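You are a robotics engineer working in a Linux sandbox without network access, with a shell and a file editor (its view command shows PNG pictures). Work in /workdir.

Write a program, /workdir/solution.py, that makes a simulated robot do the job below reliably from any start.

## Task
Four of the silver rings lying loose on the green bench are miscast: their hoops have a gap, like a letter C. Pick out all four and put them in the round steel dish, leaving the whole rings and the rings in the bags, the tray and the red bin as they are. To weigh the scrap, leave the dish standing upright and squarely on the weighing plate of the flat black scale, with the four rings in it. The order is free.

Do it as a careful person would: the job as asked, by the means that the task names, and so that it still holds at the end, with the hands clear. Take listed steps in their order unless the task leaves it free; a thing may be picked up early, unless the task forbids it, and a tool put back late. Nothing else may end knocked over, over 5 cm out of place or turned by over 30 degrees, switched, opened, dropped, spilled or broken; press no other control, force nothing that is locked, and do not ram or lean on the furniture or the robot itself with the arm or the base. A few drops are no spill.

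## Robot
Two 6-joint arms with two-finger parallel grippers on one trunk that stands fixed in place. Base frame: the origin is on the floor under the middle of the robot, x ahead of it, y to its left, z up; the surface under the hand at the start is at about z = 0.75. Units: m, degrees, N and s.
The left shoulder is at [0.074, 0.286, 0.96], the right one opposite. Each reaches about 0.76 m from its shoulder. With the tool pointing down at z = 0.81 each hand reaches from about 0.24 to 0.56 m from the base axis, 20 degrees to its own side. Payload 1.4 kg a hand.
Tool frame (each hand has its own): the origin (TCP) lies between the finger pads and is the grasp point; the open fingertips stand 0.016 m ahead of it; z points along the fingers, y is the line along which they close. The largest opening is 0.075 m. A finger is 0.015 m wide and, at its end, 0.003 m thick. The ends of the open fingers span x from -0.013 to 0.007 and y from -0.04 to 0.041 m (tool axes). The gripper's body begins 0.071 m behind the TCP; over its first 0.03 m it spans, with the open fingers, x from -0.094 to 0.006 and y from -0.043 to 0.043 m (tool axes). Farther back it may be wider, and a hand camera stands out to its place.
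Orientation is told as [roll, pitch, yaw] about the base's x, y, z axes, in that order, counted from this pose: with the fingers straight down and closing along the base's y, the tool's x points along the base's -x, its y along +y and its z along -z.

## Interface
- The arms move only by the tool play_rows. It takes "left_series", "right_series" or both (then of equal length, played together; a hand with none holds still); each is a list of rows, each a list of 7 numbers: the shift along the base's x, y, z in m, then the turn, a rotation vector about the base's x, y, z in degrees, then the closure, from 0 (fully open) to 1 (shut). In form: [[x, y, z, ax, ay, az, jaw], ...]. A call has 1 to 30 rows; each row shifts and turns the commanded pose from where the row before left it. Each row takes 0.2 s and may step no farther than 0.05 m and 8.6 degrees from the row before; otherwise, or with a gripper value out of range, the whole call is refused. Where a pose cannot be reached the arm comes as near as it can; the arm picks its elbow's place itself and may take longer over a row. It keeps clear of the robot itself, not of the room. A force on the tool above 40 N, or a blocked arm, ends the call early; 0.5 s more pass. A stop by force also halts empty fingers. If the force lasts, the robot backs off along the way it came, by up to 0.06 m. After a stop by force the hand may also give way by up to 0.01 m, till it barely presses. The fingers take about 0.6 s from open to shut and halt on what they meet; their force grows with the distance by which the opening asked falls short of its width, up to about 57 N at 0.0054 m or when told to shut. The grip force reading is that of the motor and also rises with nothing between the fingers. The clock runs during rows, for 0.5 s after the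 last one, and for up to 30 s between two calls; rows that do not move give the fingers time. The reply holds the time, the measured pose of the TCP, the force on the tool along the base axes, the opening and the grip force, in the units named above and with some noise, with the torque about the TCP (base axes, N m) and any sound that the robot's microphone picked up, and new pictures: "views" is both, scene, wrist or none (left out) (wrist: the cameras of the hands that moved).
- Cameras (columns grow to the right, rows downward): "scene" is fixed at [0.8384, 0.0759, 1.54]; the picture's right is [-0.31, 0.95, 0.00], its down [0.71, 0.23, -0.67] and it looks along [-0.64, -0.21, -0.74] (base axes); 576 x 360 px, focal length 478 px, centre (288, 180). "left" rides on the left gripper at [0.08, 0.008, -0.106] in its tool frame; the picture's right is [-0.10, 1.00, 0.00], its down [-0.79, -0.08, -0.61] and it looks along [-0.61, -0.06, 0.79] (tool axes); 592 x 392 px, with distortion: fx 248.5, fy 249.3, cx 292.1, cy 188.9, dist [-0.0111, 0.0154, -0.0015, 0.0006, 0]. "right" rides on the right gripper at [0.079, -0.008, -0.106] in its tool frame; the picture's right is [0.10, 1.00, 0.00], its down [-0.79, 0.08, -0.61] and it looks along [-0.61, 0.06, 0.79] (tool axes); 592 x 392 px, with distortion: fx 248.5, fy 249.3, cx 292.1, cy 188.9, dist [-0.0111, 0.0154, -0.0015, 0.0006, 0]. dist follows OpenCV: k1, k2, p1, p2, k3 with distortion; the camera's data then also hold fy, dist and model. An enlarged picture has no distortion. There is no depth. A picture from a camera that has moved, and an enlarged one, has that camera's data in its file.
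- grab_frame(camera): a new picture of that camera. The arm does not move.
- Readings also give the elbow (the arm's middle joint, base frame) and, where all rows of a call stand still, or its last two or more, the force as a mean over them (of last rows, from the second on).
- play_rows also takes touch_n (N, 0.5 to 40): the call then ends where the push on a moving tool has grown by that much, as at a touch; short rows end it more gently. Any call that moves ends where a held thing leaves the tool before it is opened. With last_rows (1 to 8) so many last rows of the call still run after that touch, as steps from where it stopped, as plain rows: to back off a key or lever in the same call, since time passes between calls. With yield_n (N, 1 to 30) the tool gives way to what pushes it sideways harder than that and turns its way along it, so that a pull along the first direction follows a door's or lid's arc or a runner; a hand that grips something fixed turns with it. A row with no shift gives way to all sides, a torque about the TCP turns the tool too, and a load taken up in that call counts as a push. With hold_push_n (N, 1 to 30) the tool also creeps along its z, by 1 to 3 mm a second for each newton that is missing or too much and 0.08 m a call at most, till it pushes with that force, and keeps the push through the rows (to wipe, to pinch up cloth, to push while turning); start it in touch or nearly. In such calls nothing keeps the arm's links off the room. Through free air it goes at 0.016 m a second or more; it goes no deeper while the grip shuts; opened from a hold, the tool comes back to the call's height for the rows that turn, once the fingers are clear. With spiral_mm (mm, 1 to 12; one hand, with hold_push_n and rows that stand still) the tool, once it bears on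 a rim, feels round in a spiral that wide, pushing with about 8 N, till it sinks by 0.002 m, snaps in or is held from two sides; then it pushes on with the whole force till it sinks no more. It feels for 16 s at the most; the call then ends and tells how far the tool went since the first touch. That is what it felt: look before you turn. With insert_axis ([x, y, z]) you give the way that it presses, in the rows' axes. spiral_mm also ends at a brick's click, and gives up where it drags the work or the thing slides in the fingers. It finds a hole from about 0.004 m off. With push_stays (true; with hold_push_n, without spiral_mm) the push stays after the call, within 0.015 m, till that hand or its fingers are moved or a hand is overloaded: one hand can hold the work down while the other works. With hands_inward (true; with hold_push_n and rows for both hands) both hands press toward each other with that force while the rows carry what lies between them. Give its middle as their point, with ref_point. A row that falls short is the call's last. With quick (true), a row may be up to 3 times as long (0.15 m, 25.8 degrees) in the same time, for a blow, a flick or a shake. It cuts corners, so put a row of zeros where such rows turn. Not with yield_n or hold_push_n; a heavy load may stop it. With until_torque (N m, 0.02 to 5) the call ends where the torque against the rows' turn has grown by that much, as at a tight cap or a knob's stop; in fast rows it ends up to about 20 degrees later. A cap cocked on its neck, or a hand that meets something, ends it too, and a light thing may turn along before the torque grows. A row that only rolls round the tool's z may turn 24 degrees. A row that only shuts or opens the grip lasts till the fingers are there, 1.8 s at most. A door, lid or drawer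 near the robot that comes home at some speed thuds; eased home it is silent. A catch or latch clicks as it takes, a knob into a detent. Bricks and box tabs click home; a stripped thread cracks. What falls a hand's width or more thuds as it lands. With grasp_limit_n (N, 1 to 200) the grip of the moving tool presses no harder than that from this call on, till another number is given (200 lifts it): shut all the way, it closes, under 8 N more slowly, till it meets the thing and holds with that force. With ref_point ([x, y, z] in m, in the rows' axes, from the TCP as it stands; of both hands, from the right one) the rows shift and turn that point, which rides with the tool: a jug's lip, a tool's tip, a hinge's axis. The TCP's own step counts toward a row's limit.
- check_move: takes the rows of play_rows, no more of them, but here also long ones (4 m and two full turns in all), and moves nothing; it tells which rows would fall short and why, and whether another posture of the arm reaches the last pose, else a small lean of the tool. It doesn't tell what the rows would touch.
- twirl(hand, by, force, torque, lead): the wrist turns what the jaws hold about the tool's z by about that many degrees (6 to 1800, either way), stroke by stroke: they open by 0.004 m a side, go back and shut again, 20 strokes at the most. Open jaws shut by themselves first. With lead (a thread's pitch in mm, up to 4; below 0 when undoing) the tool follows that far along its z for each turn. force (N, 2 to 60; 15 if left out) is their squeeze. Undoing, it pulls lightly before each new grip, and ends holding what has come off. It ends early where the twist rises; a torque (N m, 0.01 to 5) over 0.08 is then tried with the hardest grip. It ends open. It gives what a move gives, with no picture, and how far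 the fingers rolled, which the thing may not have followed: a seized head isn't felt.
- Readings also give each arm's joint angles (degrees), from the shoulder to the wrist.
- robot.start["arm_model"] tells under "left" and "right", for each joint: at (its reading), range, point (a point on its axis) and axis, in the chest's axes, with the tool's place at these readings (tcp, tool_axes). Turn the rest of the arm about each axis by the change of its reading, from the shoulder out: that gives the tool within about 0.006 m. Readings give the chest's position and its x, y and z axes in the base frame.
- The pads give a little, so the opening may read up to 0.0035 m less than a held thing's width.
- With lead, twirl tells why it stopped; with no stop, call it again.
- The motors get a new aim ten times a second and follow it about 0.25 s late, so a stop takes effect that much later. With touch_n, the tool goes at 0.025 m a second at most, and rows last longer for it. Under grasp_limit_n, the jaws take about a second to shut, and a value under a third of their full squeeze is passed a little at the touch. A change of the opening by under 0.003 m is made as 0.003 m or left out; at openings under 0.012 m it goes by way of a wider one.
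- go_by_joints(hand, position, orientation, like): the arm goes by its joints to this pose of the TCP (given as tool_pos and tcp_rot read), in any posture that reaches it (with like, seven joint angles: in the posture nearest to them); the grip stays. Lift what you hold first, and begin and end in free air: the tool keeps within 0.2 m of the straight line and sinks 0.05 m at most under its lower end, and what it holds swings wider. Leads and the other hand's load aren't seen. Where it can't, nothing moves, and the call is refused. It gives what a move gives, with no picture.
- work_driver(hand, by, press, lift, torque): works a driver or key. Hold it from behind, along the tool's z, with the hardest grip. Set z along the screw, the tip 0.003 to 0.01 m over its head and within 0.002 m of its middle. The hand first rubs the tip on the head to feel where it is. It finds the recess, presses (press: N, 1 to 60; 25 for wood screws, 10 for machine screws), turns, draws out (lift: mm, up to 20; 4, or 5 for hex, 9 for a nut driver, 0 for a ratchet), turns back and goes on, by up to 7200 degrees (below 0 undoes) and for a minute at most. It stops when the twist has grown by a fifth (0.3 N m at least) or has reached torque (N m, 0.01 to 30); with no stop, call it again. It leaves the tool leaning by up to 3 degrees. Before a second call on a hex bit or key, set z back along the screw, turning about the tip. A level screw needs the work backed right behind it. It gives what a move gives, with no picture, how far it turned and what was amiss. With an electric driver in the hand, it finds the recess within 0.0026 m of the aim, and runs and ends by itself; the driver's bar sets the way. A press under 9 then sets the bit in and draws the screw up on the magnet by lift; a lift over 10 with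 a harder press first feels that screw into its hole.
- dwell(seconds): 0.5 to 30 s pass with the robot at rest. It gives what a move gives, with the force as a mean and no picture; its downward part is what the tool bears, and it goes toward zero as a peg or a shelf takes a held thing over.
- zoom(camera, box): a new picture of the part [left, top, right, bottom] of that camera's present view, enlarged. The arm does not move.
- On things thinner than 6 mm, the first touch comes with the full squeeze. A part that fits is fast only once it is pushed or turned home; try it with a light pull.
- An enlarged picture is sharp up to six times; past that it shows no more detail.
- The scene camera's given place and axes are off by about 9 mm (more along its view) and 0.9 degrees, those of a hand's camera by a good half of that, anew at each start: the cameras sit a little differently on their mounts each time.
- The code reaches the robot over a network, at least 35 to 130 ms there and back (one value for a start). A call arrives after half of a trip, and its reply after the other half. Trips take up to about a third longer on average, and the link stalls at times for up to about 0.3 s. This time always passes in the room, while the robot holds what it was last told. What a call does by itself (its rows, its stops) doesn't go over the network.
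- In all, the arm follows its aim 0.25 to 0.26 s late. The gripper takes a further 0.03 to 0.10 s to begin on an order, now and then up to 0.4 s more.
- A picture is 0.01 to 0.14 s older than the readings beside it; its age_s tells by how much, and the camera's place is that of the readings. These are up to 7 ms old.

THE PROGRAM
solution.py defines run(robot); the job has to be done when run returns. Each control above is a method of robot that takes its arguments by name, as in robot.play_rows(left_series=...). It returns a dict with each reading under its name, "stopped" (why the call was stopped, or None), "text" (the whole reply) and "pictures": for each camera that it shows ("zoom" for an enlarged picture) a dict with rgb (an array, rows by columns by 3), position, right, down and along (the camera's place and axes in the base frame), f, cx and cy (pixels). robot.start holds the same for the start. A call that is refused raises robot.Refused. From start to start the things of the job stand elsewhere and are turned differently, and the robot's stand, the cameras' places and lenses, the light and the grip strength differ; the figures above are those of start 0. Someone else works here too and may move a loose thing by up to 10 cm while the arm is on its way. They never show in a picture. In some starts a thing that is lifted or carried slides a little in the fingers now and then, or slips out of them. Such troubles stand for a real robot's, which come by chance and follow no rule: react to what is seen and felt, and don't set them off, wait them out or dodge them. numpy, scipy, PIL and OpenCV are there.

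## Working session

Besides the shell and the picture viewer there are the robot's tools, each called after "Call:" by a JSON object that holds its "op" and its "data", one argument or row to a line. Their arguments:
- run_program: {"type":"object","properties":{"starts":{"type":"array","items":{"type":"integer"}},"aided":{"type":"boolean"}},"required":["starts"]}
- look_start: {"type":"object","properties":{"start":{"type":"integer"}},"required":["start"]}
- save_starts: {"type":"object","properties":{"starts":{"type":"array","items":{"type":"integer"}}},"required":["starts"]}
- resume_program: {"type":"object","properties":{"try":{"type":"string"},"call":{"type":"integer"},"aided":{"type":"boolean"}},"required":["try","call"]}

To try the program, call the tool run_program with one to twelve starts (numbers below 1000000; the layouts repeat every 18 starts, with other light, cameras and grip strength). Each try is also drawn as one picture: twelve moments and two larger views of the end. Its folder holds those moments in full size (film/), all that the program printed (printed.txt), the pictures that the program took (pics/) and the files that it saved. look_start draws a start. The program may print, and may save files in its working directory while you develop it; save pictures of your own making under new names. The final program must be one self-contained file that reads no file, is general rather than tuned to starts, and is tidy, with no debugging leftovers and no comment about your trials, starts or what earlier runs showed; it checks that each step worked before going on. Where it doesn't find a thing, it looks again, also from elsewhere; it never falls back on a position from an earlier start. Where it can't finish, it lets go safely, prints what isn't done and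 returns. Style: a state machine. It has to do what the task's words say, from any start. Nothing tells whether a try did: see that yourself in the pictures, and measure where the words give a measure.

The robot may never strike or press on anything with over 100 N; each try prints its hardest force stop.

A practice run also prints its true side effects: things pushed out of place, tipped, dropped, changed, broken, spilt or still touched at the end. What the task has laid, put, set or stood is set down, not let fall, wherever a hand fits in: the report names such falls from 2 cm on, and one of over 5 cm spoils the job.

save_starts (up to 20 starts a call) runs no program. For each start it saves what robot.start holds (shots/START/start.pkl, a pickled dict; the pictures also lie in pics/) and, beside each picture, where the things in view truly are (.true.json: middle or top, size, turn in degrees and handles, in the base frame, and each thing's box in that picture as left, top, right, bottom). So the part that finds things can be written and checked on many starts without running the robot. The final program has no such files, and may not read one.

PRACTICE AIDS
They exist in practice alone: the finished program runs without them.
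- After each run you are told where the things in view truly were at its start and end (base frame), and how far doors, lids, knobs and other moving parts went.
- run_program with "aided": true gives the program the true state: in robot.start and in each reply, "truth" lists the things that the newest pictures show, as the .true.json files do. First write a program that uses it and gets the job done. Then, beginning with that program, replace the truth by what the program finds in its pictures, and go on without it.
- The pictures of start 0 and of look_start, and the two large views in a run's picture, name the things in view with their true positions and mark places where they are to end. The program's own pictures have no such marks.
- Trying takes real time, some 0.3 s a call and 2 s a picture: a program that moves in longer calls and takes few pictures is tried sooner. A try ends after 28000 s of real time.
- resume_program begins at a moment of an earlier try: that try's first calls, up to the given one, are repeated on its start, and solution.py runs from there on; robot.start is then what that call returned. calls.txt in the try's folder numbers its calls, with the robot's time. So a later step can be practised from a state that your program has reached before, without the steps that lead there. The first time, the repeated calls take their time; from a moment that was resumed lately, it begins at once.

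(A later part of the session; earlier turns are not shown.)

```bash
cd /workdir; md5sum sol_final1.py solution.py; cp sol_final1.py solution.py; md5sum solution.py; wc -l solution.py; sed -n 1,400p solution.py
```

```text
dc9779f60a658444796f8c1b417fa907  sol_final1.py
7845ab3c922db066bee7f95ab7a52462  solution.py
dc9779f60a658444796f8c1b417fa907  solution.py
1222 solution.py
"""Puts the steel dish on the scale's weighing plate and the four miscast, C-shaped rings in the dish.

The robot first surveys the bench; the bench's mottled pattern, seen by the fixed camera and a hand
camera, corrects the cameras and the arm. It sets the empty dish on the plate and looks whether it is
centred. Then it inspects each lone ring from close by, lays those with a gap on the dish's floor and
counts what lies there. After any trouble it sets down what it holds and surveys the bench anew.

Lengths are in metres and angles in degrees; poses are 4 x 4 matrices in the base frame.
"""

from itertools import product

import cv2
import numpy as np
from scipy.optimize import least_squares, minimize
from scipy.spatial.transform import Rotation

BENCH_Z = 0.75
DOWN = np.diag([-1.0, 1.0, -1.0])       # tool axes with the fingers straight down
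TIP = 0.016                             # fingertips ahead of the TCP
FULL_OPENING = 0.075
TRUNK_FRONT, TRUNK_Z = 0.162, (0.785, 0.855)
WORK_AREA = np.array([[0.15, -0.42], [0.72, 0.34]])
CRUISE_Z = 0.845
HOVER = 0.028                           # fingertips above the bench for the last look at a ring
CLEARANCE = 0.012                       # a carried ring above the dish's rim
RIM_OPENING = 0.03
BARRED = 1000                           # the cost of a pose that may not be used


# ---------------------------------------------------------------- geometry

def frame(rotation, position):
    pose = np.eye(4)
    pose[:3, :3], pose[:3, 3] = rotation, position
    return pose


def turn(degrees):
    return Rotation.from_rotvec(degrees, degrees=True).as_matrix()


def nudge(error):
    """The small motion given by a shift (m) and a turn (degrees)."""
    return frame(turn(error[3:]), error[:3])


def heading(degrees):
    return np.array([np.cos(np.radians(degrees)), np.sin(np.radians(degrees))])


def bearing(vector):
    return np.degrees(np.arctan2(vector[1], vector[0]))


def wrap(degrees, period=360):
    return (degrees + period / 2) % period - period / 2


def distance(a, b):
    return np.linalg.norm(np.subtract(a, b), axis=-1)


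def attitude(yaw, lean=0.0, toward=0.0):
    """Tool axes: fingers down, turned by yaw, their tips swung by lean toward a bearing."""
    return turn([*(lean * heading(toward - 90)), 0]) @ turn([0, 0, yaw]) @ DOWN


def shifted(pose, shift):
    return frame(pose[:3, :3], pose[:3, 3] + shift)


def carry_points(pose, points):
    return points @ pose[:3, :3].T + pose[:3, 3]


def meet_level(camera, rays, z):
    """Where rays, given in a camera's frame, meet the level z."""
    d = rays @ camera[:3, :3].T
    return camera[:2, 3] + d[:, :2] * ((z - camera[2, 3]) / np.minimum(d[:, 2], -1e-3))[:, None]


def level_grid(low, high, step, z):
    x, y = np.arange(low[0], high[0], step), np.arange(low[1], high[1], step)
    return np.stack(np.broadcast_arrays(x[:, None], y[None], z), -1)


def level(xy, z):
    """Points of the level z with these x and y."""
    xy = np.asarray(xy, float)
    return np.concatenate([xy, np.broadcast_to(z, xy.shape[:-1])[..., None]], -1)


def blur(image, sigma):
    return cv2.GaussianBlur(image, (0, 0), sigma)


def disc(size):
    return cv2.getStructuringElement(cv2.MORPH_ELLIPSE, (int(size) | 1,) * 2)


# ---------------------------------------------------------------- pictures

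class View:
    """A picture with its camera: `read` is the pose as given, `pose` the corrected one."""

    def __init__(self, picture):
        self.rgb = picture["rgb"].astype(np.float32)
        axes = np.stack([picture["right"], picture["down"], picture["along"]], 1)
        self.read = frame(Rotation.from_matrix(axes).as_matrix(), picture["position"])
        self.pose = self.read
        self.focal = np.array([picture["f"], picture.get("fy", picture["f"])], float)
        self.centre = np.array([picture["cx"], picture["cy"]]) - 0.5
        self.dist = np.array(picture.get("dist", np.zeros(5)), float)
        self.size = np.array(self.rgb.shape[1::-1])
        # The bench has little red in it; steel, silver and black things are near 1.
        smooth = blur(self.rgb, 0.6) + 4
        self.grey = smooth[..., 0] / smooth[..., 1:].max(-1)
        self.light = self.rgb.mean(-1)
        green = self.grey < max(0.64, np.percentile(self.grey, 1))
        self.bench_grey, self.bench_light = float(np.median(self.grey[green])), float(np.median(self.light[green]))
        self.metal = np.clip((self.grey - self.bench_grey) / 0.4, 0, 1)
        self.clear = np.ones_like(self.light)

    def lit(self, size):
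        """1 but for dark patches wider than `size` pixels, such as the scale's top or the trunk."""
        light = cv2.morphologyEx(blur(self.light, 0.6), cv2.MORPH_CLOSE, disc(size))
        return np.clip((light / self.bench_light - 0.45) / 0.2, 0, 1)

    def hide(self, points):
        """Marks the part of the picture that a body with these corners covers."""
        hull = cv2.convexHull(np.round(self.project(points)).astype(np.int32))
        cv2.fillConvexPoly(self.clear, hull, 0)
        cv2.polylines(self.clear, [hull], True, 0, 14)

    def project(self, points):
        d = (np.asarray(points, float) - self.pose[:3, 3]) @ self.pose[:3, :3]
        x, y = (d[..., k] / np.maximum(d[..., 2], 1e-3) for k in (0, 1))
        k1, k2, p1, p2, k3 = self.dist
        r = np.minimum(x * x + y * y, 4)
        radial = 1 + r * (k1 + r * (k2 + r * k3))
        bent = np.stack([x * radial + 2 * p1 * x * y + p2 * (r + 2 * x * x),
                         y * radial + 2 * p2 * x * y + p1 * (r + 2 * y * y)], -1)
        return bent * self.focal + self.centre

    def rays(self, points):
        """Rays toward points, in the camera's frame."""
        return (points - self.pose[:3, 3]) @ self.pose[:3, :3]

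    def sample(self, image, points, outside=0.0):
        """The values of an image at a grid of points."""
        pixels = np.clip(self.project(points), -9, 9999).astype(np.float32)
        return cv2.remap(image, pixels, None, cv2.INTER_LINEAR,
                         borderMode=cv2.BORDER_CONSTANT, borderValue=(outside,) * 3)

    def shows(self, points):
        return self.sample(self.clear, points) > 0.99

    def steepness(self, points):
        """Cosine of the angle between the line of sight and the vertical."""
        d = self.pose[:3, 3] - points
        return d[..., 2] / np.linalg.norm(d, axis=-1)


# ---------------------------------------------------------------- arms

class Kinematics:
    """An arm's joints. `error` holds what its readings miss: six joint offsets,
    a small motion of the camera on its mount and one of the arm's foot."""

    SPREAD = np.repeat([2.0, 0.003, 0.5, 0.003, 0.8], [6, 3, 3, 3, 3])
    LEAST_ELBOW = 36.0

    def __init__(self, model, chest):
        self.used = [j for j, axis in enumerate(model["axis"]) if any(axis)]
        pick = {key: np.array(model[key], float)[self.used] for key in ("at", "range", "point", "axis")}
        self.zero = pick["at"]
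        self.axes = pick["axis"] / np.linalg.norm(pick["axis"], axis=1, keepdims=True)
        self.points = carry_points(chest, pick["point"])
        self.low, self.high = (pick["range"] + [3, -3]).T
        self.low[2] = self.LEAST_ELBOW
        axes = Rotation.from_matrix(np.transpose(model["tool_axes"])).as_matrix()
        self.home = chest @ frame(axes, model["tcp"])
        self.shoulder = self.points[0, :2]
        self.error = np.zeros(len(self.SPREAD))

    def chain(self, joints):
        """Tool poses, joint axes and joint points for rows of joint angles."""
        pose = np.tile(np.eye(4), (len(joints), 1, 1))
        axes, points = [], []
        for j, (axis, point) in enumerate(zip(self.axes, self.points)):
            axes.append(pose[:, :3, :3] @ axis)
            points.append(pose[:, :3, :3] @ point + pose[:, :3, 3])
            link = np.tile(np.eye(4), (len(joints), 1, 1))
            link[:, :3, :3] = turn(np.outer(joints[:, j] - self.zero[j], axis))
            link[:, :3, 3] = point - link[:, :3, :3] @ point
            pose = pose @ link
        return pose @ self.home, np.stack(axes, 1), np.stack(points, 1)

    def read_poses(self, joints):
        return self.chain(np.atleast_2d(joints))[0]

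    def foot(self, error):
        place = frame(np.eye(3), self.points[0])
        return place @ nudge(error[12:]) @ np.linalg.inv(place)

    def corrections(self, joints, error=None):
        """The motions that take poses as read at these joint angles to the true ones."""
        error = self.error if error is None else error
        joints = np.atleast_2d(joints)
        return self.foot(error) @ self.read_poses(joints + error[:6]) @ np.linalg.inv(self.read_poses(joints))

    def solve(self, poses):
        """Joint readings that bring the tool truly to these poses, and by how much each falls short."""
        def steps(rates, miss):
            return np.linalg.solve(rates @ rates.transpose(0, 2, 1) + 1e-4 * np.eye(6), rates @ miss[..., None])[..., 0]

        goals = np.linalg.inv(self.foot(self.error)) @ np.reshape(poses, (-1, 4, 4))
        joints = np.tile([0.0, 30, 90, 55, 90, 0], (len(goals), 1))
        joints[:, 0] = bearing((goals[:, :2, 3] - self.shoulder).T) * np.sign(self.axes[0, 2])
        for _ in range(25):
            pose, axes, points = self.chain(joints + self.error[:6])
            twist = Rotation.from_matrix(goals[:, :3, :3] @ pose[:, :3, :3].transpose(0, 2, 1)).as_rotvec()
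            miss = np.concatenate([goals[:, :3, 3] - pose[:, :3, 3], 0.2 * twist], 1)
            rates = np.concatenate([np.cross(axes, pose[:, None, :3, 3] - points), 0.2 * axes], 2)
            step = steps(rates, miss)
            rates[np.where(step > 0, joints >= self.high, joints <= self.low)] = 0
            joints = np.clip(joints + np.clip(np.degrees(steps(rates, miss)), -25, 25), self.low, self.high)
        return joints, np.linalg.norm(miss, axis=1)


class Trouble(Exception):
    """A step did not go as it should."""


class OutOfReach(Trouble):
    """The arm has no free pose for a step."""


def gripper_points(opening):
    """Points on the fingers, the gripper's body and its camera, in the tool frame."""
    points = []
    for height in np.r_[0:0.05:0.005, 0.058, 0.066, 0.075, 0.087]:
        back = np.interp(height, [0, 0.058, 0.075], [-0.0055, -0.056, -0.094])
        thickness = np.interp(height, [0, 0.027, 0.07], [0.003, 0.0085, 0.03])
        for x in np.linspace(back, 0.0065, min(int(height / 0.008) + 2, 7)):
            points += [[x, side * (opening / 2 + y), TIP - height] for side in (-1, 1) for y in (0, thickness)]
    return np.array(points + [[x, y, -0.092] for x in (0.065, 0.095) for y in (-0.02, 0.02)])


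def backed(pose, z):
    """The pose drawn back along the fingers till the TCP is at least this high."""
    return shifted(pose, pose[:3, 2] * max(z - pose[2, 3], 0) / pose[2, 2])


def cruising(pose):
    """The pose drawn back till the open fingers clear all on the bench, however they are rolled."""
    return backed(pose, CRUISE_Z + FULL_OPENING / 2 * np.hypot(*pose[:2, 2]))


class Hand(Kinematics):
    """Moves an arm. Poses are true ones; `command` holds the joint readings last asked for,
    and `trim` how far that had to be beyond the goal for what the model of the joints misses."""

    FRICTION = np.array([0.15, 0.6, 0.3, 0.25, 0.12, 0.3])      # degrees by which each joint trails
    STIFFNESS = np.radians([80, 80, 80, 10, 10, 10])            # N m a degree
    APEXES = np.array([[0.006, side * (FULL_OPENING / 2 + 0.001), TIP] for side in (-1, 1)])

    def __init__(self, robot, name):
        start = robot.start
        super().__init__(start["arm_model"][name], frame(np.transpose(start["chest axes"]), start["chest position"]))
        self.robot, self.name = robot, name
        self.note(start)
        self.command, self.trim, self.closure = self.joints, np.zeros(6), 0.0
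        self.load, self.load_point = 0.0, np.zeros(3)
        self.mount = np.linalg.inv(self.read) @ View(start["pictures"][name]).read
        self.apex_rays = None

    def note(self, reply):
        self.joints = np.array(reply[self.name + "_joint angles"])[self.used]
        self.width = reply[self.name + "_width"]
        axes = Rotation.from_euler("xyz", reply[self.name + "_tcp_rot"], degrees=True).as_matrix() @ DOWN
        self.read = frame(axes, reply[self.name + "_tool_pos"])

    @property
    def pose(self):
        return self.corrections(self.joints)[0] @ self.read

    def place(self, view, joints):
        view.pose = self.corrections(joints)[0] @ view.read @ nudge(self.error[6:12])
        return view

    def picture(self):
        view = View(self.robot.grab_frame(camera=self.name)["pictures"][self.name])
        view.hide(carry_points(self.read, gripper_points(self.width)[:-4]))
        return self.place(view, self.joints)

    def close_up(self, view, point, half):
        """An enlarged picture of what lies within `half` of a point of the present view."""
        middle = view.project(point)
        span = max(half * view.focal[0] / view.rays(point)[2], 33) * np.array([1.5, 1])
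        corner = np.clip(middle - span, 0, view.size - 2 * span)
        box = [int(v) for v in (*corner, *(corner + 2 * span))]
        return self.place(View(self.robot.zoom(camera=self.name, box=box)["pictures"]["zoom"]), self.joints)

    def apexes_seen(self, error):
        points = carry_points(np.linalg.inv(self.mount @ nudge(error[6:12])), self.APEXES)
        return points[:, :2] / points[:, 2:]

    def tip_misses(self, error):
        return [] if self.apex_rays is None else (self.apexes_seen(error) - self.apex_rays).ravel() / 0.0005

    def measure_tips(self, views):
        """Finds the open fingertips, which are dark in every view, to learn how the camera sits."""
        green = np.sort([view.rgb[..., 1] for view in views], axis=0)[-2]
        focal, centre = views[0].focal, views[0].centre
        expected, found, half = self.apexes_seen(np.zeros(12)) * focal + centre, [], 30
        for u, v in np.round(expected).astype(int) - half:
            window = green[v:v + 2 * half, u:u + 2 * half]
            dark, bright = np.percentile(window, 2), np.percentile(window[:half], 25)
            cover = np.clip((bright - window) / (bright - dark) * 2 - 0.5, 0, 1)
            _, labels = cv2.connectedComponents((cover > 0.25).astype(np.uint8))
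            cover *= labels == labels[-1, window[-1].argmin()]
            widths = cover.sum(1)
            top = np.argmax(widths > 1.5)
            row = top - (widths[top] - 1.5) / (widths[top] - widths[top - 1])
            column = np.average(np.arange(cover.shape[1]), weights=cover[top:top + 2].sum(0))
            found.append([u + column, v + row])
        if not (abs(found - expected) < half - 4).all():
            raise Trouble("the fingertips are not recognised")
        self.apex_rays = (found - centre) / focal

    def send(self, rows, **options):
        for first in range(0, len(rows), 30):
            series = [[*map(float, row), self.closure] for row in rows[first:first + 30]]
            reply = self.robot.play_rows(**{self.name + "_series": series}, **options)
            self.note(reply)
            if reply["stopped"]:
                self.command, self.trim = self.joints, np.zeros(6)
                raise Trouble(f"the arm stopped: {reply['stopped']}")

    def play(self, commands, pace, rest):
        """Goes through joint commands, easing in and out, the height changing evenly."""
        rows = []
        for command in commands:
            command = np.clip(command, self.low - 2, self.high + 2)
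            begin, end = self.read_poses([self.command, command])
            length = max(distance(begin[:3, 3], end[:3, 3]), abs(command - self.command).max() / 150)
            share = (1 - np.cos(np.linspace(0, np.pi, int(1.6 * length / pace) + 2))) / 2
            poses = self.read_poses(self.command + np.outer(share, command - self.command))
            poses[:, 2, 3] = begin[2, 3] + share * (end[2, 3] - begin[2, 3])
            for a, b in zip(poses, poses[1:]):
                twist = Rotation.from_matrix(b[:3, :3] @ a[:3, :3].T).as_rotvec(degrees=True)
                parts = int(max(np.linalg.norm(twist) / 8.4, distance(a[:3, 3], b[:3, 3]) / 0.048)) + 1
                rows += [np.r_[b[:3, 3] - a[:3, 3], twist] / parts] * parts
            self.command = command
        self.send(rows + [np.zeros(6)] * rest)

    def aim(self, joints, step):
        """The command that brings the arm to these joints when it comes by this step."""
        pose, axes, points = (part[0] for part in self.chain(joints[None]))
        torques = np.sum(axes * np.cross(carry_points(pose, self.load_point) - points, [0, 0, -self.load]), 1)
        return joints + self.trim + self.FRICTION * np.clip(step / 0.1, -1, 1) - torques / self.STIFFNESS

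    def move(self, *goals, pace=0.04, rest=1):
        """Goes through poses; before each leg the joints take up their friction and the load."""
        joints = self.solve(goals)[0]
        legs = zip([self.joints, *joints], joints)
        self.play([self.aim(end, b - a) for a, b in legs for end in (a, b)], pace, rest)

    def rise(self):
        if cruising(self.pose)[2, 3] > self.pose[2, 3] + 0.008:
            self.move(cruising(self.pose), pace=0.02)

    def travel(self, goal, opening=FULL_OPENING):
        """Takes the empty hand to a pose by way of a height that clears all on the bench."""
        self.rise()
        self.closure, self.trim = 1 - opening / FULL_OPENING, np.zeros(6)
        if cruising(goal)[2, 3] > goal[2, 3] + 0.008:
            self.move(cruising(goal))
        self.move(goal, rest=2)
        if abs(self.joints - self.command).max() > 2.5:
            self.command = self.joints
            self.move(goal, rest=2)

    def settle(self, goal, tolerance):
        """Corrects the tool's place till it is this near to the goal."""
        wanted = self.solve(goal)[0][0]
        for _ in range(5):
            if distance(self.pose[:3, 3], goal[:3, 3]) < tolerance:
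                return
            step = wanted - self.joints
            self.trim = np.clip(self.trim + 0.8 * step, -4, 4)
            self.play([self.aim(wanted, step)], 0.01, 1)
        if distance(self.pose[:3, 3], goal[:3, 3]) > tolerance + 0.003:
            raise Trouble("the arm does not get to its place")

    def touch_down(self, goal):
        """Sinks from a pose just above the bench till the fingertips rest on it."""
        for depth in (0.010, 0.014, 0.018):
```

```bash
cd /workdir; sed -n 400,820p solution.py
```

```text
        for depth in (0.010, 0.014, 0.018):
            self.move(shifted(goal, [0, 0, -depth]), pace=0.005, rest=3)
            if self.pose[2, 3] > goal[2, 3] - depth + 0.0035:
                return

    def is_empty(self):
        return self.width < 0.0012

    def set_jaws(self, opening, **options):
        self.closure = 1 - opening / FULL_OPENING
        self.send([np.zeros(6)] * 3, **options)


class Calibration:
    """Corrects the cameras and the arms by matching the bench's mottled pattern
    between the fixed camera and the hand cameras."""

    STEP = 0.0015
    HALF_PATCH = 16
    SCENE_SPREAD = np.repeat([0.006, 0.6], 3)

    def __init__(self, scene):
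        self.scene = scene
        self.error = np.zeros(6)
        self.grid = level_grid((0.05, -0.6), (0.8, 0.55), self.STEP, BENCH_Z)
        self.records = {}
        self.map = self.pattern(scene)

    def pattern(self, view):
        """The bench's pattern seen from above, and where it is seen."""
        bare = (view.grey < view.bench_grey + 0.11) & (view.light > 25)
        bare = cv2.erode(bare.astype(np.float32), np.ones((7, 7)))
        seen = (view.sample(bare, self.grid) > 0.99) & (view.steepness(self.grid) > 0.4)
        seen = seen.astype(np.float32)
        tone = view.sample(np.log(view.grey), self.grid) * seen
        fine, coarse = (blur(tone, s) / (blur(seen, s) + 1e-4) for s in (1.2, 8))
        return (fine - coarse) * seen, seen

    def matches(self, view, reach):
        """Pairs of rays, from a hand camera and from the fixed one, to the same spots of the bench."""
        (tone, seen), (known, mapped) = self.pattern(view), self.map
        half, wide = self.HALF_PATCH, self.HALF_PATCH + reach
        here, there = [], []
        for i in range(wide, tone.shape[0] - wide, half + 4):
            for j in range(wide, tone.shape[1] - wide, half + 4):
                patch = np.s_[i - half:i + half + 1, j - half:j + half + 1]
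                if seen[patch].mean() < 0.8 or mapped[patch].mean() < 0.7:
                    continue
                fit = cv2.matchTemplate(known[i - wide:i + wide + 1, j - wide:j + wide + 1],
                                        tone[patch], cv2.TM_CCOEFF_NORMED)
                a, b = np.unravel_index(fit.argmax(), fit.shape)
                if fit[a, b] < 0.55 or min(a, b) == 0 or max(a, b) == 2 * reach:
                    continue
                fine = [(p[2] - p[0]) / (4 * p[1] - 2 * p[0] - 2 * p[2] + 1e-9)
                        for p in (fit[a - 1:a + 2, b], fit[a, b - 1:b + 2])]
                here.append(self.grid[i, j])
                there.append(self.grid[i, j] + self.STEP * np.array([a + fine[0] - reach, b + fine[1] - reach, 0]))
        return view.rays(np.reshape(here, (-1, 3))), self.scene.rays(np.reshape(there, (-1, 3)))

    def locate(self, view, reaches):
        """Moves a hand view to where its picture fits the map; returns the matches that agree, or None."""
        first, motion = view.pose, np.zeros(6)
        spread = np.repeat([0.01, 3.0], 3) * reaches[0] / 30
        for reach in reaches:
            own, fixed = self.matches(view, reach)
            if len(own) < 12:
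                view.pose = first
                return None
            spots = meet_level(self.scene.pose, fixed, BENCH_Z)

            def misses(x):
                return 1000 * (meet_level(first @ nudge(x * spread), own, BENCH_Z) - spots)

            for softness in (reach / 3, reach / 10):
                motion = least_squares(lambda x: np.r_[misses(x).ravel(), x], motion,
                                       loss="cauchy", f_scale=max(softness, 0.7)).x
            view.pose = first @ nudge(motion * spread)
        good = np.linalg.norm(misses(motion), axis=1) < 2
        if good.sum() < 12 or good.mean() < 0.6:
            view.pose = first
            return None
        return own[good], fixed[good]

    def add(self, arm, joints, view, pairs):
        some = np.linspace(0, len(pairs[0]) - 1, min(len(pairs[0]), 60)).astype(int)
        self.records.setdefault(arm, []).append((joints, view.read, pairs[0][some], pairs[1][some]))

    def refit(self):
        """Fits the errors of the fixed camera and of the arms to all matches so far."""
        arms = list(self.records)
        spread = np.concatenate([self.SCENE_SPREAD] + [arm.SPREAD for arm in arms])

        def split(x):
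            return (x * spread)[:6], (x * spread)[6:].reshape(len(arms), -1)

        def misses(x):
            scene_error, arm_errors = split(x)
            scene = self.scene.read @ nudge(scene_error)
            out = [x]
            for arm, error in zip(arms, arm_errors):
                records, mount = self.records[arm], nudge(error[6:12])
                out.append(arm.tip_misses(error))
                for fix, (_, read, own, fixed) in zip(arm.corrections([r[0] for r in records], error), records):
                    gap = meet_level(fix @ read @ mount, own, BENCH_Z) - meet_level(scene, fixed, BENCH_Z)
                    out.append(gap.ravel() / 0.002)
            return np.concatenate(out)

        start = np.concatenate([self.error] + [arm.error for arm in arms]) / spread
        self.error, arm_errors = split(least_squares(misses, start, loss="soft_l1", f_scale=2).x)
        for arm, error in zip(arms, arm_errors):
            arm.error = error
        self.scene.pose = self.scene.read @ nudge(self.error)
        self.map = self.pattern(self.scene)


# ---------------------------------------------------------------- things

def ring_spots(view):
    """Where a view shows something of metal, of a ring's size, lying alone on the bench."""
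    grid = level_grid(*WORK_AREA, 0.001, BENCH_Z + Ring.MIDDLE)
    pixels = view.focal[0] / (view.pose[2, 3] - BENCH_Z)
    metal = view.sample(view.metal * view.lit(0.006 * pixels + 2), grid, 1.0)
    broad = cv2.morphologyEx(metal, cv2.MORPH_OPEN, disc(15))
    unseen = ~view.shows(grid) | (view.steepness(grid) < 0.6)
    covered = cv2.dilate(((broad > 0.25) | unseen).astype(np.uint8), disc(5)) > 0
    bench_edge = cv2.morphologyEx(cv2.dilate(metal, np.ones((3, 5))), cv2.MORPH_OPEN, np.ones((1, 45)))
    fine = np.where(covered, 0, metal - np.maximum(broad, 1.3 * bench_edge))
    blobs = cv2.morphologyEx((fine > 0.22).astype(np.uint8), cv2.MORPH_CLOSE, disc(7))
    near_unseen = cv2.dilate(unseen.astype(np.uint8), disc(9)) > 0
    count, labels = cv2.connectedComponents(blobs)
    spots = []
    for label in range(1, count):
        blob = labels == label
        middle, radius = cv2.minEnclosingCircle(np.argwhere(blob).astype(np.float32))
        if 5 < radius < 18 and fine[blob].max() > 0.4 and fine[blob].sum() > 12 and not near_unseen[blob].any():
            spots.append(grid[0, 0, :2] + 0.001 * np.array(middle))
    return spots


class Ring:
    """A ring lying flat, fitted by its upper edge. `yaw` points from its gap to its head.
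    Given an earlier fit of it, only its place is sought."""

    MIDDLE, HEIGHT = 0.006, 0.014
    END = 136.5

    def __init__(self, view, near, earlier=None):
        middle = level(near, BENCH_Z + self.MIDDLE)
        self.view = view
        pixels = view.focal[0] / view.rays(middle)[2]
        lit = view.lit(0.005 * pixels)
        self.silver = blur((view.grey - view.bench_grey) * lit, 3e-4 * pixels)
        rough, self.ridge = (blur(view.metal * lit, sigma) - blur(view.metal * lit, 3.7 * sigma)
                             for sigma in (7e-4 * pixels, 4e-4 * pixels))
        shifts = level_grid((-0.012, -0.012), (0.0125, 0.0125), 0.001, 0.0).reshape(-1, 3)
        moves = view.project(middle + shifts) - view.project(middle)
        hoop = np.linspace(-self.END, self.END, 28)
        guesses = []
        for shape in [earlier.place[2:]] if earlier else product(range(0, 360, 12), (0.008, 0.009, 0.0105)):
            curves = view.project(self.edge([*near, *shape], hoop)) + moves[:, None]
            scores = cv2.remap(rough, curves.astype(np.float32), None, cv2.INTER_LINEAR).mean(1)
            guesses.append((scores.max(), *(near + shifts[scores.argmax(), :2]), *shape))
        unit = np.array([0.0007, 0.0007, 0, 0] if earlier else [0.0007, 0.0007, 8, 0.0005])
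        self.fit, self.place = max((self.polish(guess[1:], unit) for guess in sorted(guesses)[-3:]), key=lambda r: r[0])
        self.xy, self.yaw, self.radius = self.place[:2], self.place[2], self.place[3]
        self.found = self.fit > 0.2 and 0.007 < self.radius < 0.012

    def edge(self, place, angles):
        x, y, yaw, radius = place
        cos, sin = heading(angles)
        half_width = 0.0018 + 0.0049 * ((1 + cos) / 2) ** 3.3
        axes = turn([0, 0, yaw]) @ turn([0, -13, 0])
        return np.stack([radius * cos, radius * sin, half_width], -1) @ axes.T + [x, y, BENCH_Z + 0.004]

    def polish(self, guess, unit):
        hoop = np.linspace(-self.END, self.END, 50)
        beyond = np.outer([-1, 1], self.END + np.arange(4, 21, 4)).ravel()
        weights = np.r_[np.full(len(hoop), 1 / len(hoop)), np.full(len(beyond), -0.3 / len(beyond))]

        def misfit(x):
            return -self.view.sample(self.ridge, self.edge(guess + x * unit, np.r_[hoop, beyond])[None])[0] @ weights

        best = minimize(misfit, np.zeros(4), method="Nelder-Mead",
                        options={"initial_simplex": np.eye(5, 4), "xatol": 0.05})
        return -best.fun, guess + best.x * unit

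    def contrast(self, points):
        """The silver at a grid of points, less what runs straight along the base's y like the bench's edge."""
        lines = [self.view.sample(self.silver, points + [0, 0.002 * k, 0]) for k in range(-12, 13)]
        return lines[12] - np.percentile(lines, 65, axis=0)

    def is_open(self):
        """Whether silver is met all along the fitted hoop, and none on the way out through its gap."""
        points = self.edge(self.place, np.linspace(-125, 125, 40))[None]
        least, usual = np.percentile(self.view.sample(self.silver, points), [8, 50])
        outward = np.arange(0.6 * self.radius, self.radius + 0.005, 3e-4)
        fan = self.xy + heading(self.yaw + 180 + np.arange(-33, 34, 3)).T[:, None] * outward[:, None]
        gap = np.percentile(self.contrast(level(fan, BENCH_Z + 0.004)).max(1), 20)
        return min(least, np.median(self.contrast(points))) > 0.55 * usual and gap < 0.4 * usual


class StandingRing:
    """A ring that has fallen onto its head: from above, a solid patch of silver. `yaw` runs along its axis."""

    radius = 0.011

    def __init__(self, view, near, earlier=None):
        step = 0.0005
        grid = level_grid(near - 0.025, near + 0.025, step, BENCH_Z + Ring.MIDDLE)
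        silver = view.sample(view.metal * view.lit(0.005 * view.focal[0] / view.rays(grid[0, 0])[2]), grid) > 0.6
        count, labels = cv2.connectedComponents(cv2.morphologyEx(silver.astype(np.uint8), cv2.MORPH_CLOSE, disc(3)))
        inner = distance(grid[..., :2], near) < 0.012
        cells = np.argwhere(labels == 1 + np.bincount(labels[inner], minlength=count + 1)[1:].argmax())
        self.found = 60e-6 < len(cells) * step ** 2 < 300e-6
        if self.found:
            self.xy = grid[0, 0, :2] + step * cells.mean(0)
            self.yaw = bearing(np.linalg.eigh(np.cov(cells.T))[1][:, 0])
            self.found = bool(earlier) or len(cells) > 0.75 * cv2.contourArea(cv2.convexHull(cells))


class Outline:
    """A thing that is found by the outline of its top. `place` holds the top's middle
    and a rotation vector; `support` is the share of the outline that the last views bore out."""

    FOUND = 0.4

    def __init__(self):
        self.place = np.array([0, 0, BENCH_Z + self.HEIGHT, 0, 0, 0])
        self.support = 0.0
        self.points, self.normals = self.outline()

    @property
    def xy(self):
        return self.place[:2].copy()

    @property
    def pose(self):
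        return nudge(self.place)

    def own(self, points):
        return carry_points(np.linalg.inv(self.pose), points)

    def beside(self, xy):
        """How far a place is outside the outline, seen from above."""
        return self.outside(self.own(level(xy, self.place[2]))[:2])

    def find(self, views):
        """Searches the whole work area for edges that run along the outline."""
        step, half = 0.002, 0.12
        depth = self.outside(level_grid((-half, -half), (half + step / 2,) * 2, step, 0.0)[..., :2])
        stencil = np.stack(np.gradient(np.tanh(depth / 0.003)), -1)
        found = []
        for base in self.BASES:
            grid = level_grid(WORK_AREA[0] - 0.02, WORK_AREA[1] + 0.08, step, base + self.HEIGHT)
            slopes, weights = 0.0, 0.5
            for view in views:
                slope = -np.stack(np.gradient(blur(view.sample(self.tone(view), grid), 1.2)), -1)
                weight = (view.shows(grid) * np.clip(10 * view.steepness(grid) - 5, 0, 1))[..., None]
                slopes = slopes + weight * slope / (np.linalg.norm(slope, axis=-1, keepdims=True) + 0.04)
                weights = weights + weight
            for yaw in self.YAWS:
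                spin = cv2.getRotationMatrix2D((half / step,) * 2, yaw, 1)
                turned = cv2.warpAffine(stencil, spin, depth.shape) @ turn([0, 0, yaw])[:2, :2].T
                score = sum(cv2.filter2D((slopes / weights)[..., k], -1, turned[..., k]) for k in (0, 1))
                found.append((score.max(), *grid.reshape(-1, 3)[score.argmax()], 0, 0, yaw))
        self.place = np.array(max(found)[1:])
        return self.refine(views)

    def refine(self, views, free=None):
        """Draws the outline to the edges in the views, changing the entries `free` of its place.
        Blur makes a thing look a little larger; by how many pixels is fitted as well."""
        free, self.support = free or self.FREE, 0.0
        unit = np.repeat([0.001, 1.0], 3)[free]
        for reach in (0.012, 0.006, 0.003, 0.002):
            eyes, edges, pixels, indices = map(np.concatenate, zip(*(self.edges(view, reach) for view in views)))
            if len(edges) < 10:
                return self
            before = self.place.copy()

            def misses(change):
                self.place[free] = before[free] + change[1:] * unit
                eye, edge = self.own(eyes), self.own(edges)
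                beyond = self.outside((eye - (edge - eye) * (eye[:, 2:] / (edge - eye)[:, 2:]))[:, :2])
                return beyond * pixels - 0.5 - 0.07 * change[0]

            left = misses(least_squares(lambda change: np.r_[misses(change), 0.1 * change], np.zeros(len(free) + 1),
                                        loss="cauchy", f_scale=max(200 * reach, 0.7)).x)
        self.support = len(set(indices[abs(left) < 1 + 0.0005 * pixels])) / len(self.points)
        return self

    def edges(self, view, reach):
        """Where the tone drops across the outline: the camera's place, the spots,
        the pixels to a metre across the outline there, and the spots' numbers."""
        across = np.arange(-reach - 0.001, reach + 0.0011, 0.00025)
        probes = carry_points(self.pose, level(self.points[:, None] + across[:, None] * self.normals[:, None], 0.0))
        profile = view.sample(self.tone(view), probes)
        drop = np.minimum(profile[:, :-8] - profile[:, 8:], 1)
        good = np.flatnonzero((drop.max(1) > 0.2) & (view.shows(probes) & (view.steepness(probes) > 0.45)).all(1))
        best = (drop[good] * (1 - 0.5 * (across[4:-4] / reach) ** 2)).argmax(1)
        near = abs(np.arange(drop.shape[1]) - best[:, None]) < 8
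        peak = np.maximum(drop[good] - 0.7 * drop[good, best, None], 0) * near + 1e-9
        spots = np.einsum("ij,ijk->ik", peak / peak.sum(1, keepdims=True), probes[good, 4:-4])
        pixels = distance(view.project(probes[good, 0]), view.project(probes[good, -1])) / np.ptp(across)
        return np.tile(view.pose[:3, 3], (len(good), 1)), spots, pixels, good


class Scale(Outline):
    """Its x axis points toward the end with the display."""

    HALF, CORNER, HEIGHT = np.array([0.1097, 0.0842]), 0.019, 0.015
    PAN, DISPLAY = np.array([-0.018, 0, 0.003]), 0.076
    FREE, BASES, YAWS = [0, 1, 5], [BENCH_Z], range(0, 180, 4)
    facing = None

    @property
    def pan(self):
        return carry_points(self.pose, self.PAN)

    def tone(self, view):
        return view.metal

    def outline(self):
        along = np.linspace(-1, 1, 25)[:, None]
        sides = np.array([[1, 0], [0, 1], [-1, 0], [0, -1]])
        points = np.concatenate([side * self.HALF + along * side[::-1] * (self.HALF - self.CORNER) for side in sides])
        return points, np.repeat(sides, len(along), 0)

    def outside(self, xy):
        return np.max(abs(xy) - self.HALF, -1)

    def find(self, views):
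        """Which end has the display is told once, by its bright edge, before the dish can hide the ends."""
        def glow(side):
            lines = [[(side * (self.DISPLAY + across), y, 0) for y in np.linspace(-0.027, 0.027, 28)]
                     for across in (-0.007, 0.007)]
            points = carry_points(self.pose, np.array(lines))
            steps = [np.diff(view.sample(view.light, points), axis=0)[0, view.shows(points).all(0)] for view in views]
            return np.median(np.concatenate(steps + [[30.0]]))

        if super().find(views).support >= self.FOUND:
            if self.facing is None:
                self.facing = self.place[5] + 180 * (glow(-1) > glow(1))
            self.place[5] = self.facing + wrap(self.place[5] - self.facing, 180)
        return self


class Dish(Outline):
    RIM, FLOOR, HEIGHT, DEPTH, FLARE, WEIGHT = 0.076, 0.064, 0.042, 0.028, 17.0, 3.1
    FREE, BASES, YAWS = [0, 1], [BENCH_Z, BENCH_Z + Scale.HEIGHT + Scale.PAN[2]], [0]

    def tone(self, view):
        return view.metal + 0.6 * np.log(blur(view.rgb[..., 0], 0.6) + 8)

    def outline(self):
        normals = heading(np.arange(0, 360, 4)).T
        return self.RIM * normals, normals

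    def outside(self, xy):
        return np.linalg.norm(xy, axis=-1) - self.RIM

    def find(self, views):
        """The dish stands level on the bench or the scale, unless the views show that it leans."""
        super().find(views).refine(views, [0, 1, 2, 3, 4])
        if np.linalg.norm(self.place[3:]) < 5:
            self.place[2:] = min(self.BASES, key=lambda z: abs(z + self.HEIGHT - self.place[2])) + self.HEIGHT, 0, 0, 0
        return self.refine(views)

    def contents(self, view):
        """Where on its floor a close view shows rings: hoops of fine edges on the smooth steel."""
        own = level_grid((-0.07, -0.07), (0.07, 0.07), 0.0005, Ring.MIDDLE - self.DEPTH)
        grid, eye = carry_points(self.pose, own), self.own(view.pose[:3, 3])
        tone = np.log(view.sample(view.light, grid) + 10)
        floor = cv2.erode(view.shows(grid).astype(np.uint8), disc(11)) > 0
        for z, radius in ((-self.DEPTH, self.FLOOR - 0.0035), (0.0, self.RIM - 0.005)):
            sighted = eye + (own - eye) * (z - eye[2]) / (own[0, 0, 2] - eye[2])
            floor &= np.linalg.norm(sighted[..., :2], axis=-1) < radius
        edges = cv2.dilate(np.clip(abs(blur(tone, 0.8) - blur(tone, 1.8)) * floor / 0.02 - 1, 0, 1), disc(7))
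        hoop, middle = (cv2.circle(np.zeros((45, 45), np.float32), (22, 22), radius, 1, width)
                        for radius, width in ((18, 3), (6, -1)))
        stencil, rings = hoop / hoop.sum() - 0.2 * middle / middle.sum(), []
        while True:
            score = cv2.filter2D(edges, -1, stencil, borderType=cv2.BORDER_CONSTANT)
            if score.max() < 0.55:
                return rings
            rings.append(own.reshape(-1, 3)[score.argmax(), :2])
            edges[distance(own[..., :2], rings[-1]) < 0.0145] = 0


# ---------------------------------------------------------------- planning

def lowest(pose, opening):
    return carry_points(pose, gripper_points(opening))[:, 2].min()


def raised(pose, height):
    return backed(pose, pose[2, 3] + height)


def standing(axes, xy, z, opening):
    """The tool pose with the fingers' ends above xy and their lowest corner at the height z."""
    pose = frame(axes, level(xy, 0.0) - axes @ [-0.001, 0, TIP - 0.003])
    return shifted(pose, [0, 0, z - lowest(pose, opening)])


def room(points, dish=None, scale=None, rings=()):
    """The distance from each set of points to the robot's trunk and the things named; below 0 inside."""
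    def gap(beside, above):
        inside = np.minimum(np.maximum(beside, above), 0)
        return (np.hypot(np.maximum(beside, 0), np.maximum(above, 0)) + inside).min(-1)

    gaps = [gap(points[..., 0] - TRUNK_FRONT, abs(points[..., 2] - np.mean(TRUNK_Z)) - np.ptp(TRUNK_Z) / 2)]
    if dish:
        own = dish.own(points)
        inset = np.interp(own[..., 2], [-dish.DEPTH, 0], [dish.RIM - dish.FLOOR, 0])
        gaps.append(gap(abs(dish.outside(own[..., :2]) + inset) - 0.002, own[..., 2]))
    if scale:
        own = scale.own(points)
        gaps.append(gap(scale.outside(own[..., :2]) - 0.002, own[..., 2] - scale.PAN[2]))
    gaps += [gap(distance(points[..., :2], ring) - 0.012, points[..., 2] - BENCH_Z - Ring.HEIGHT) for ring in rings]
    return np.min(gaps, axis=0)
```

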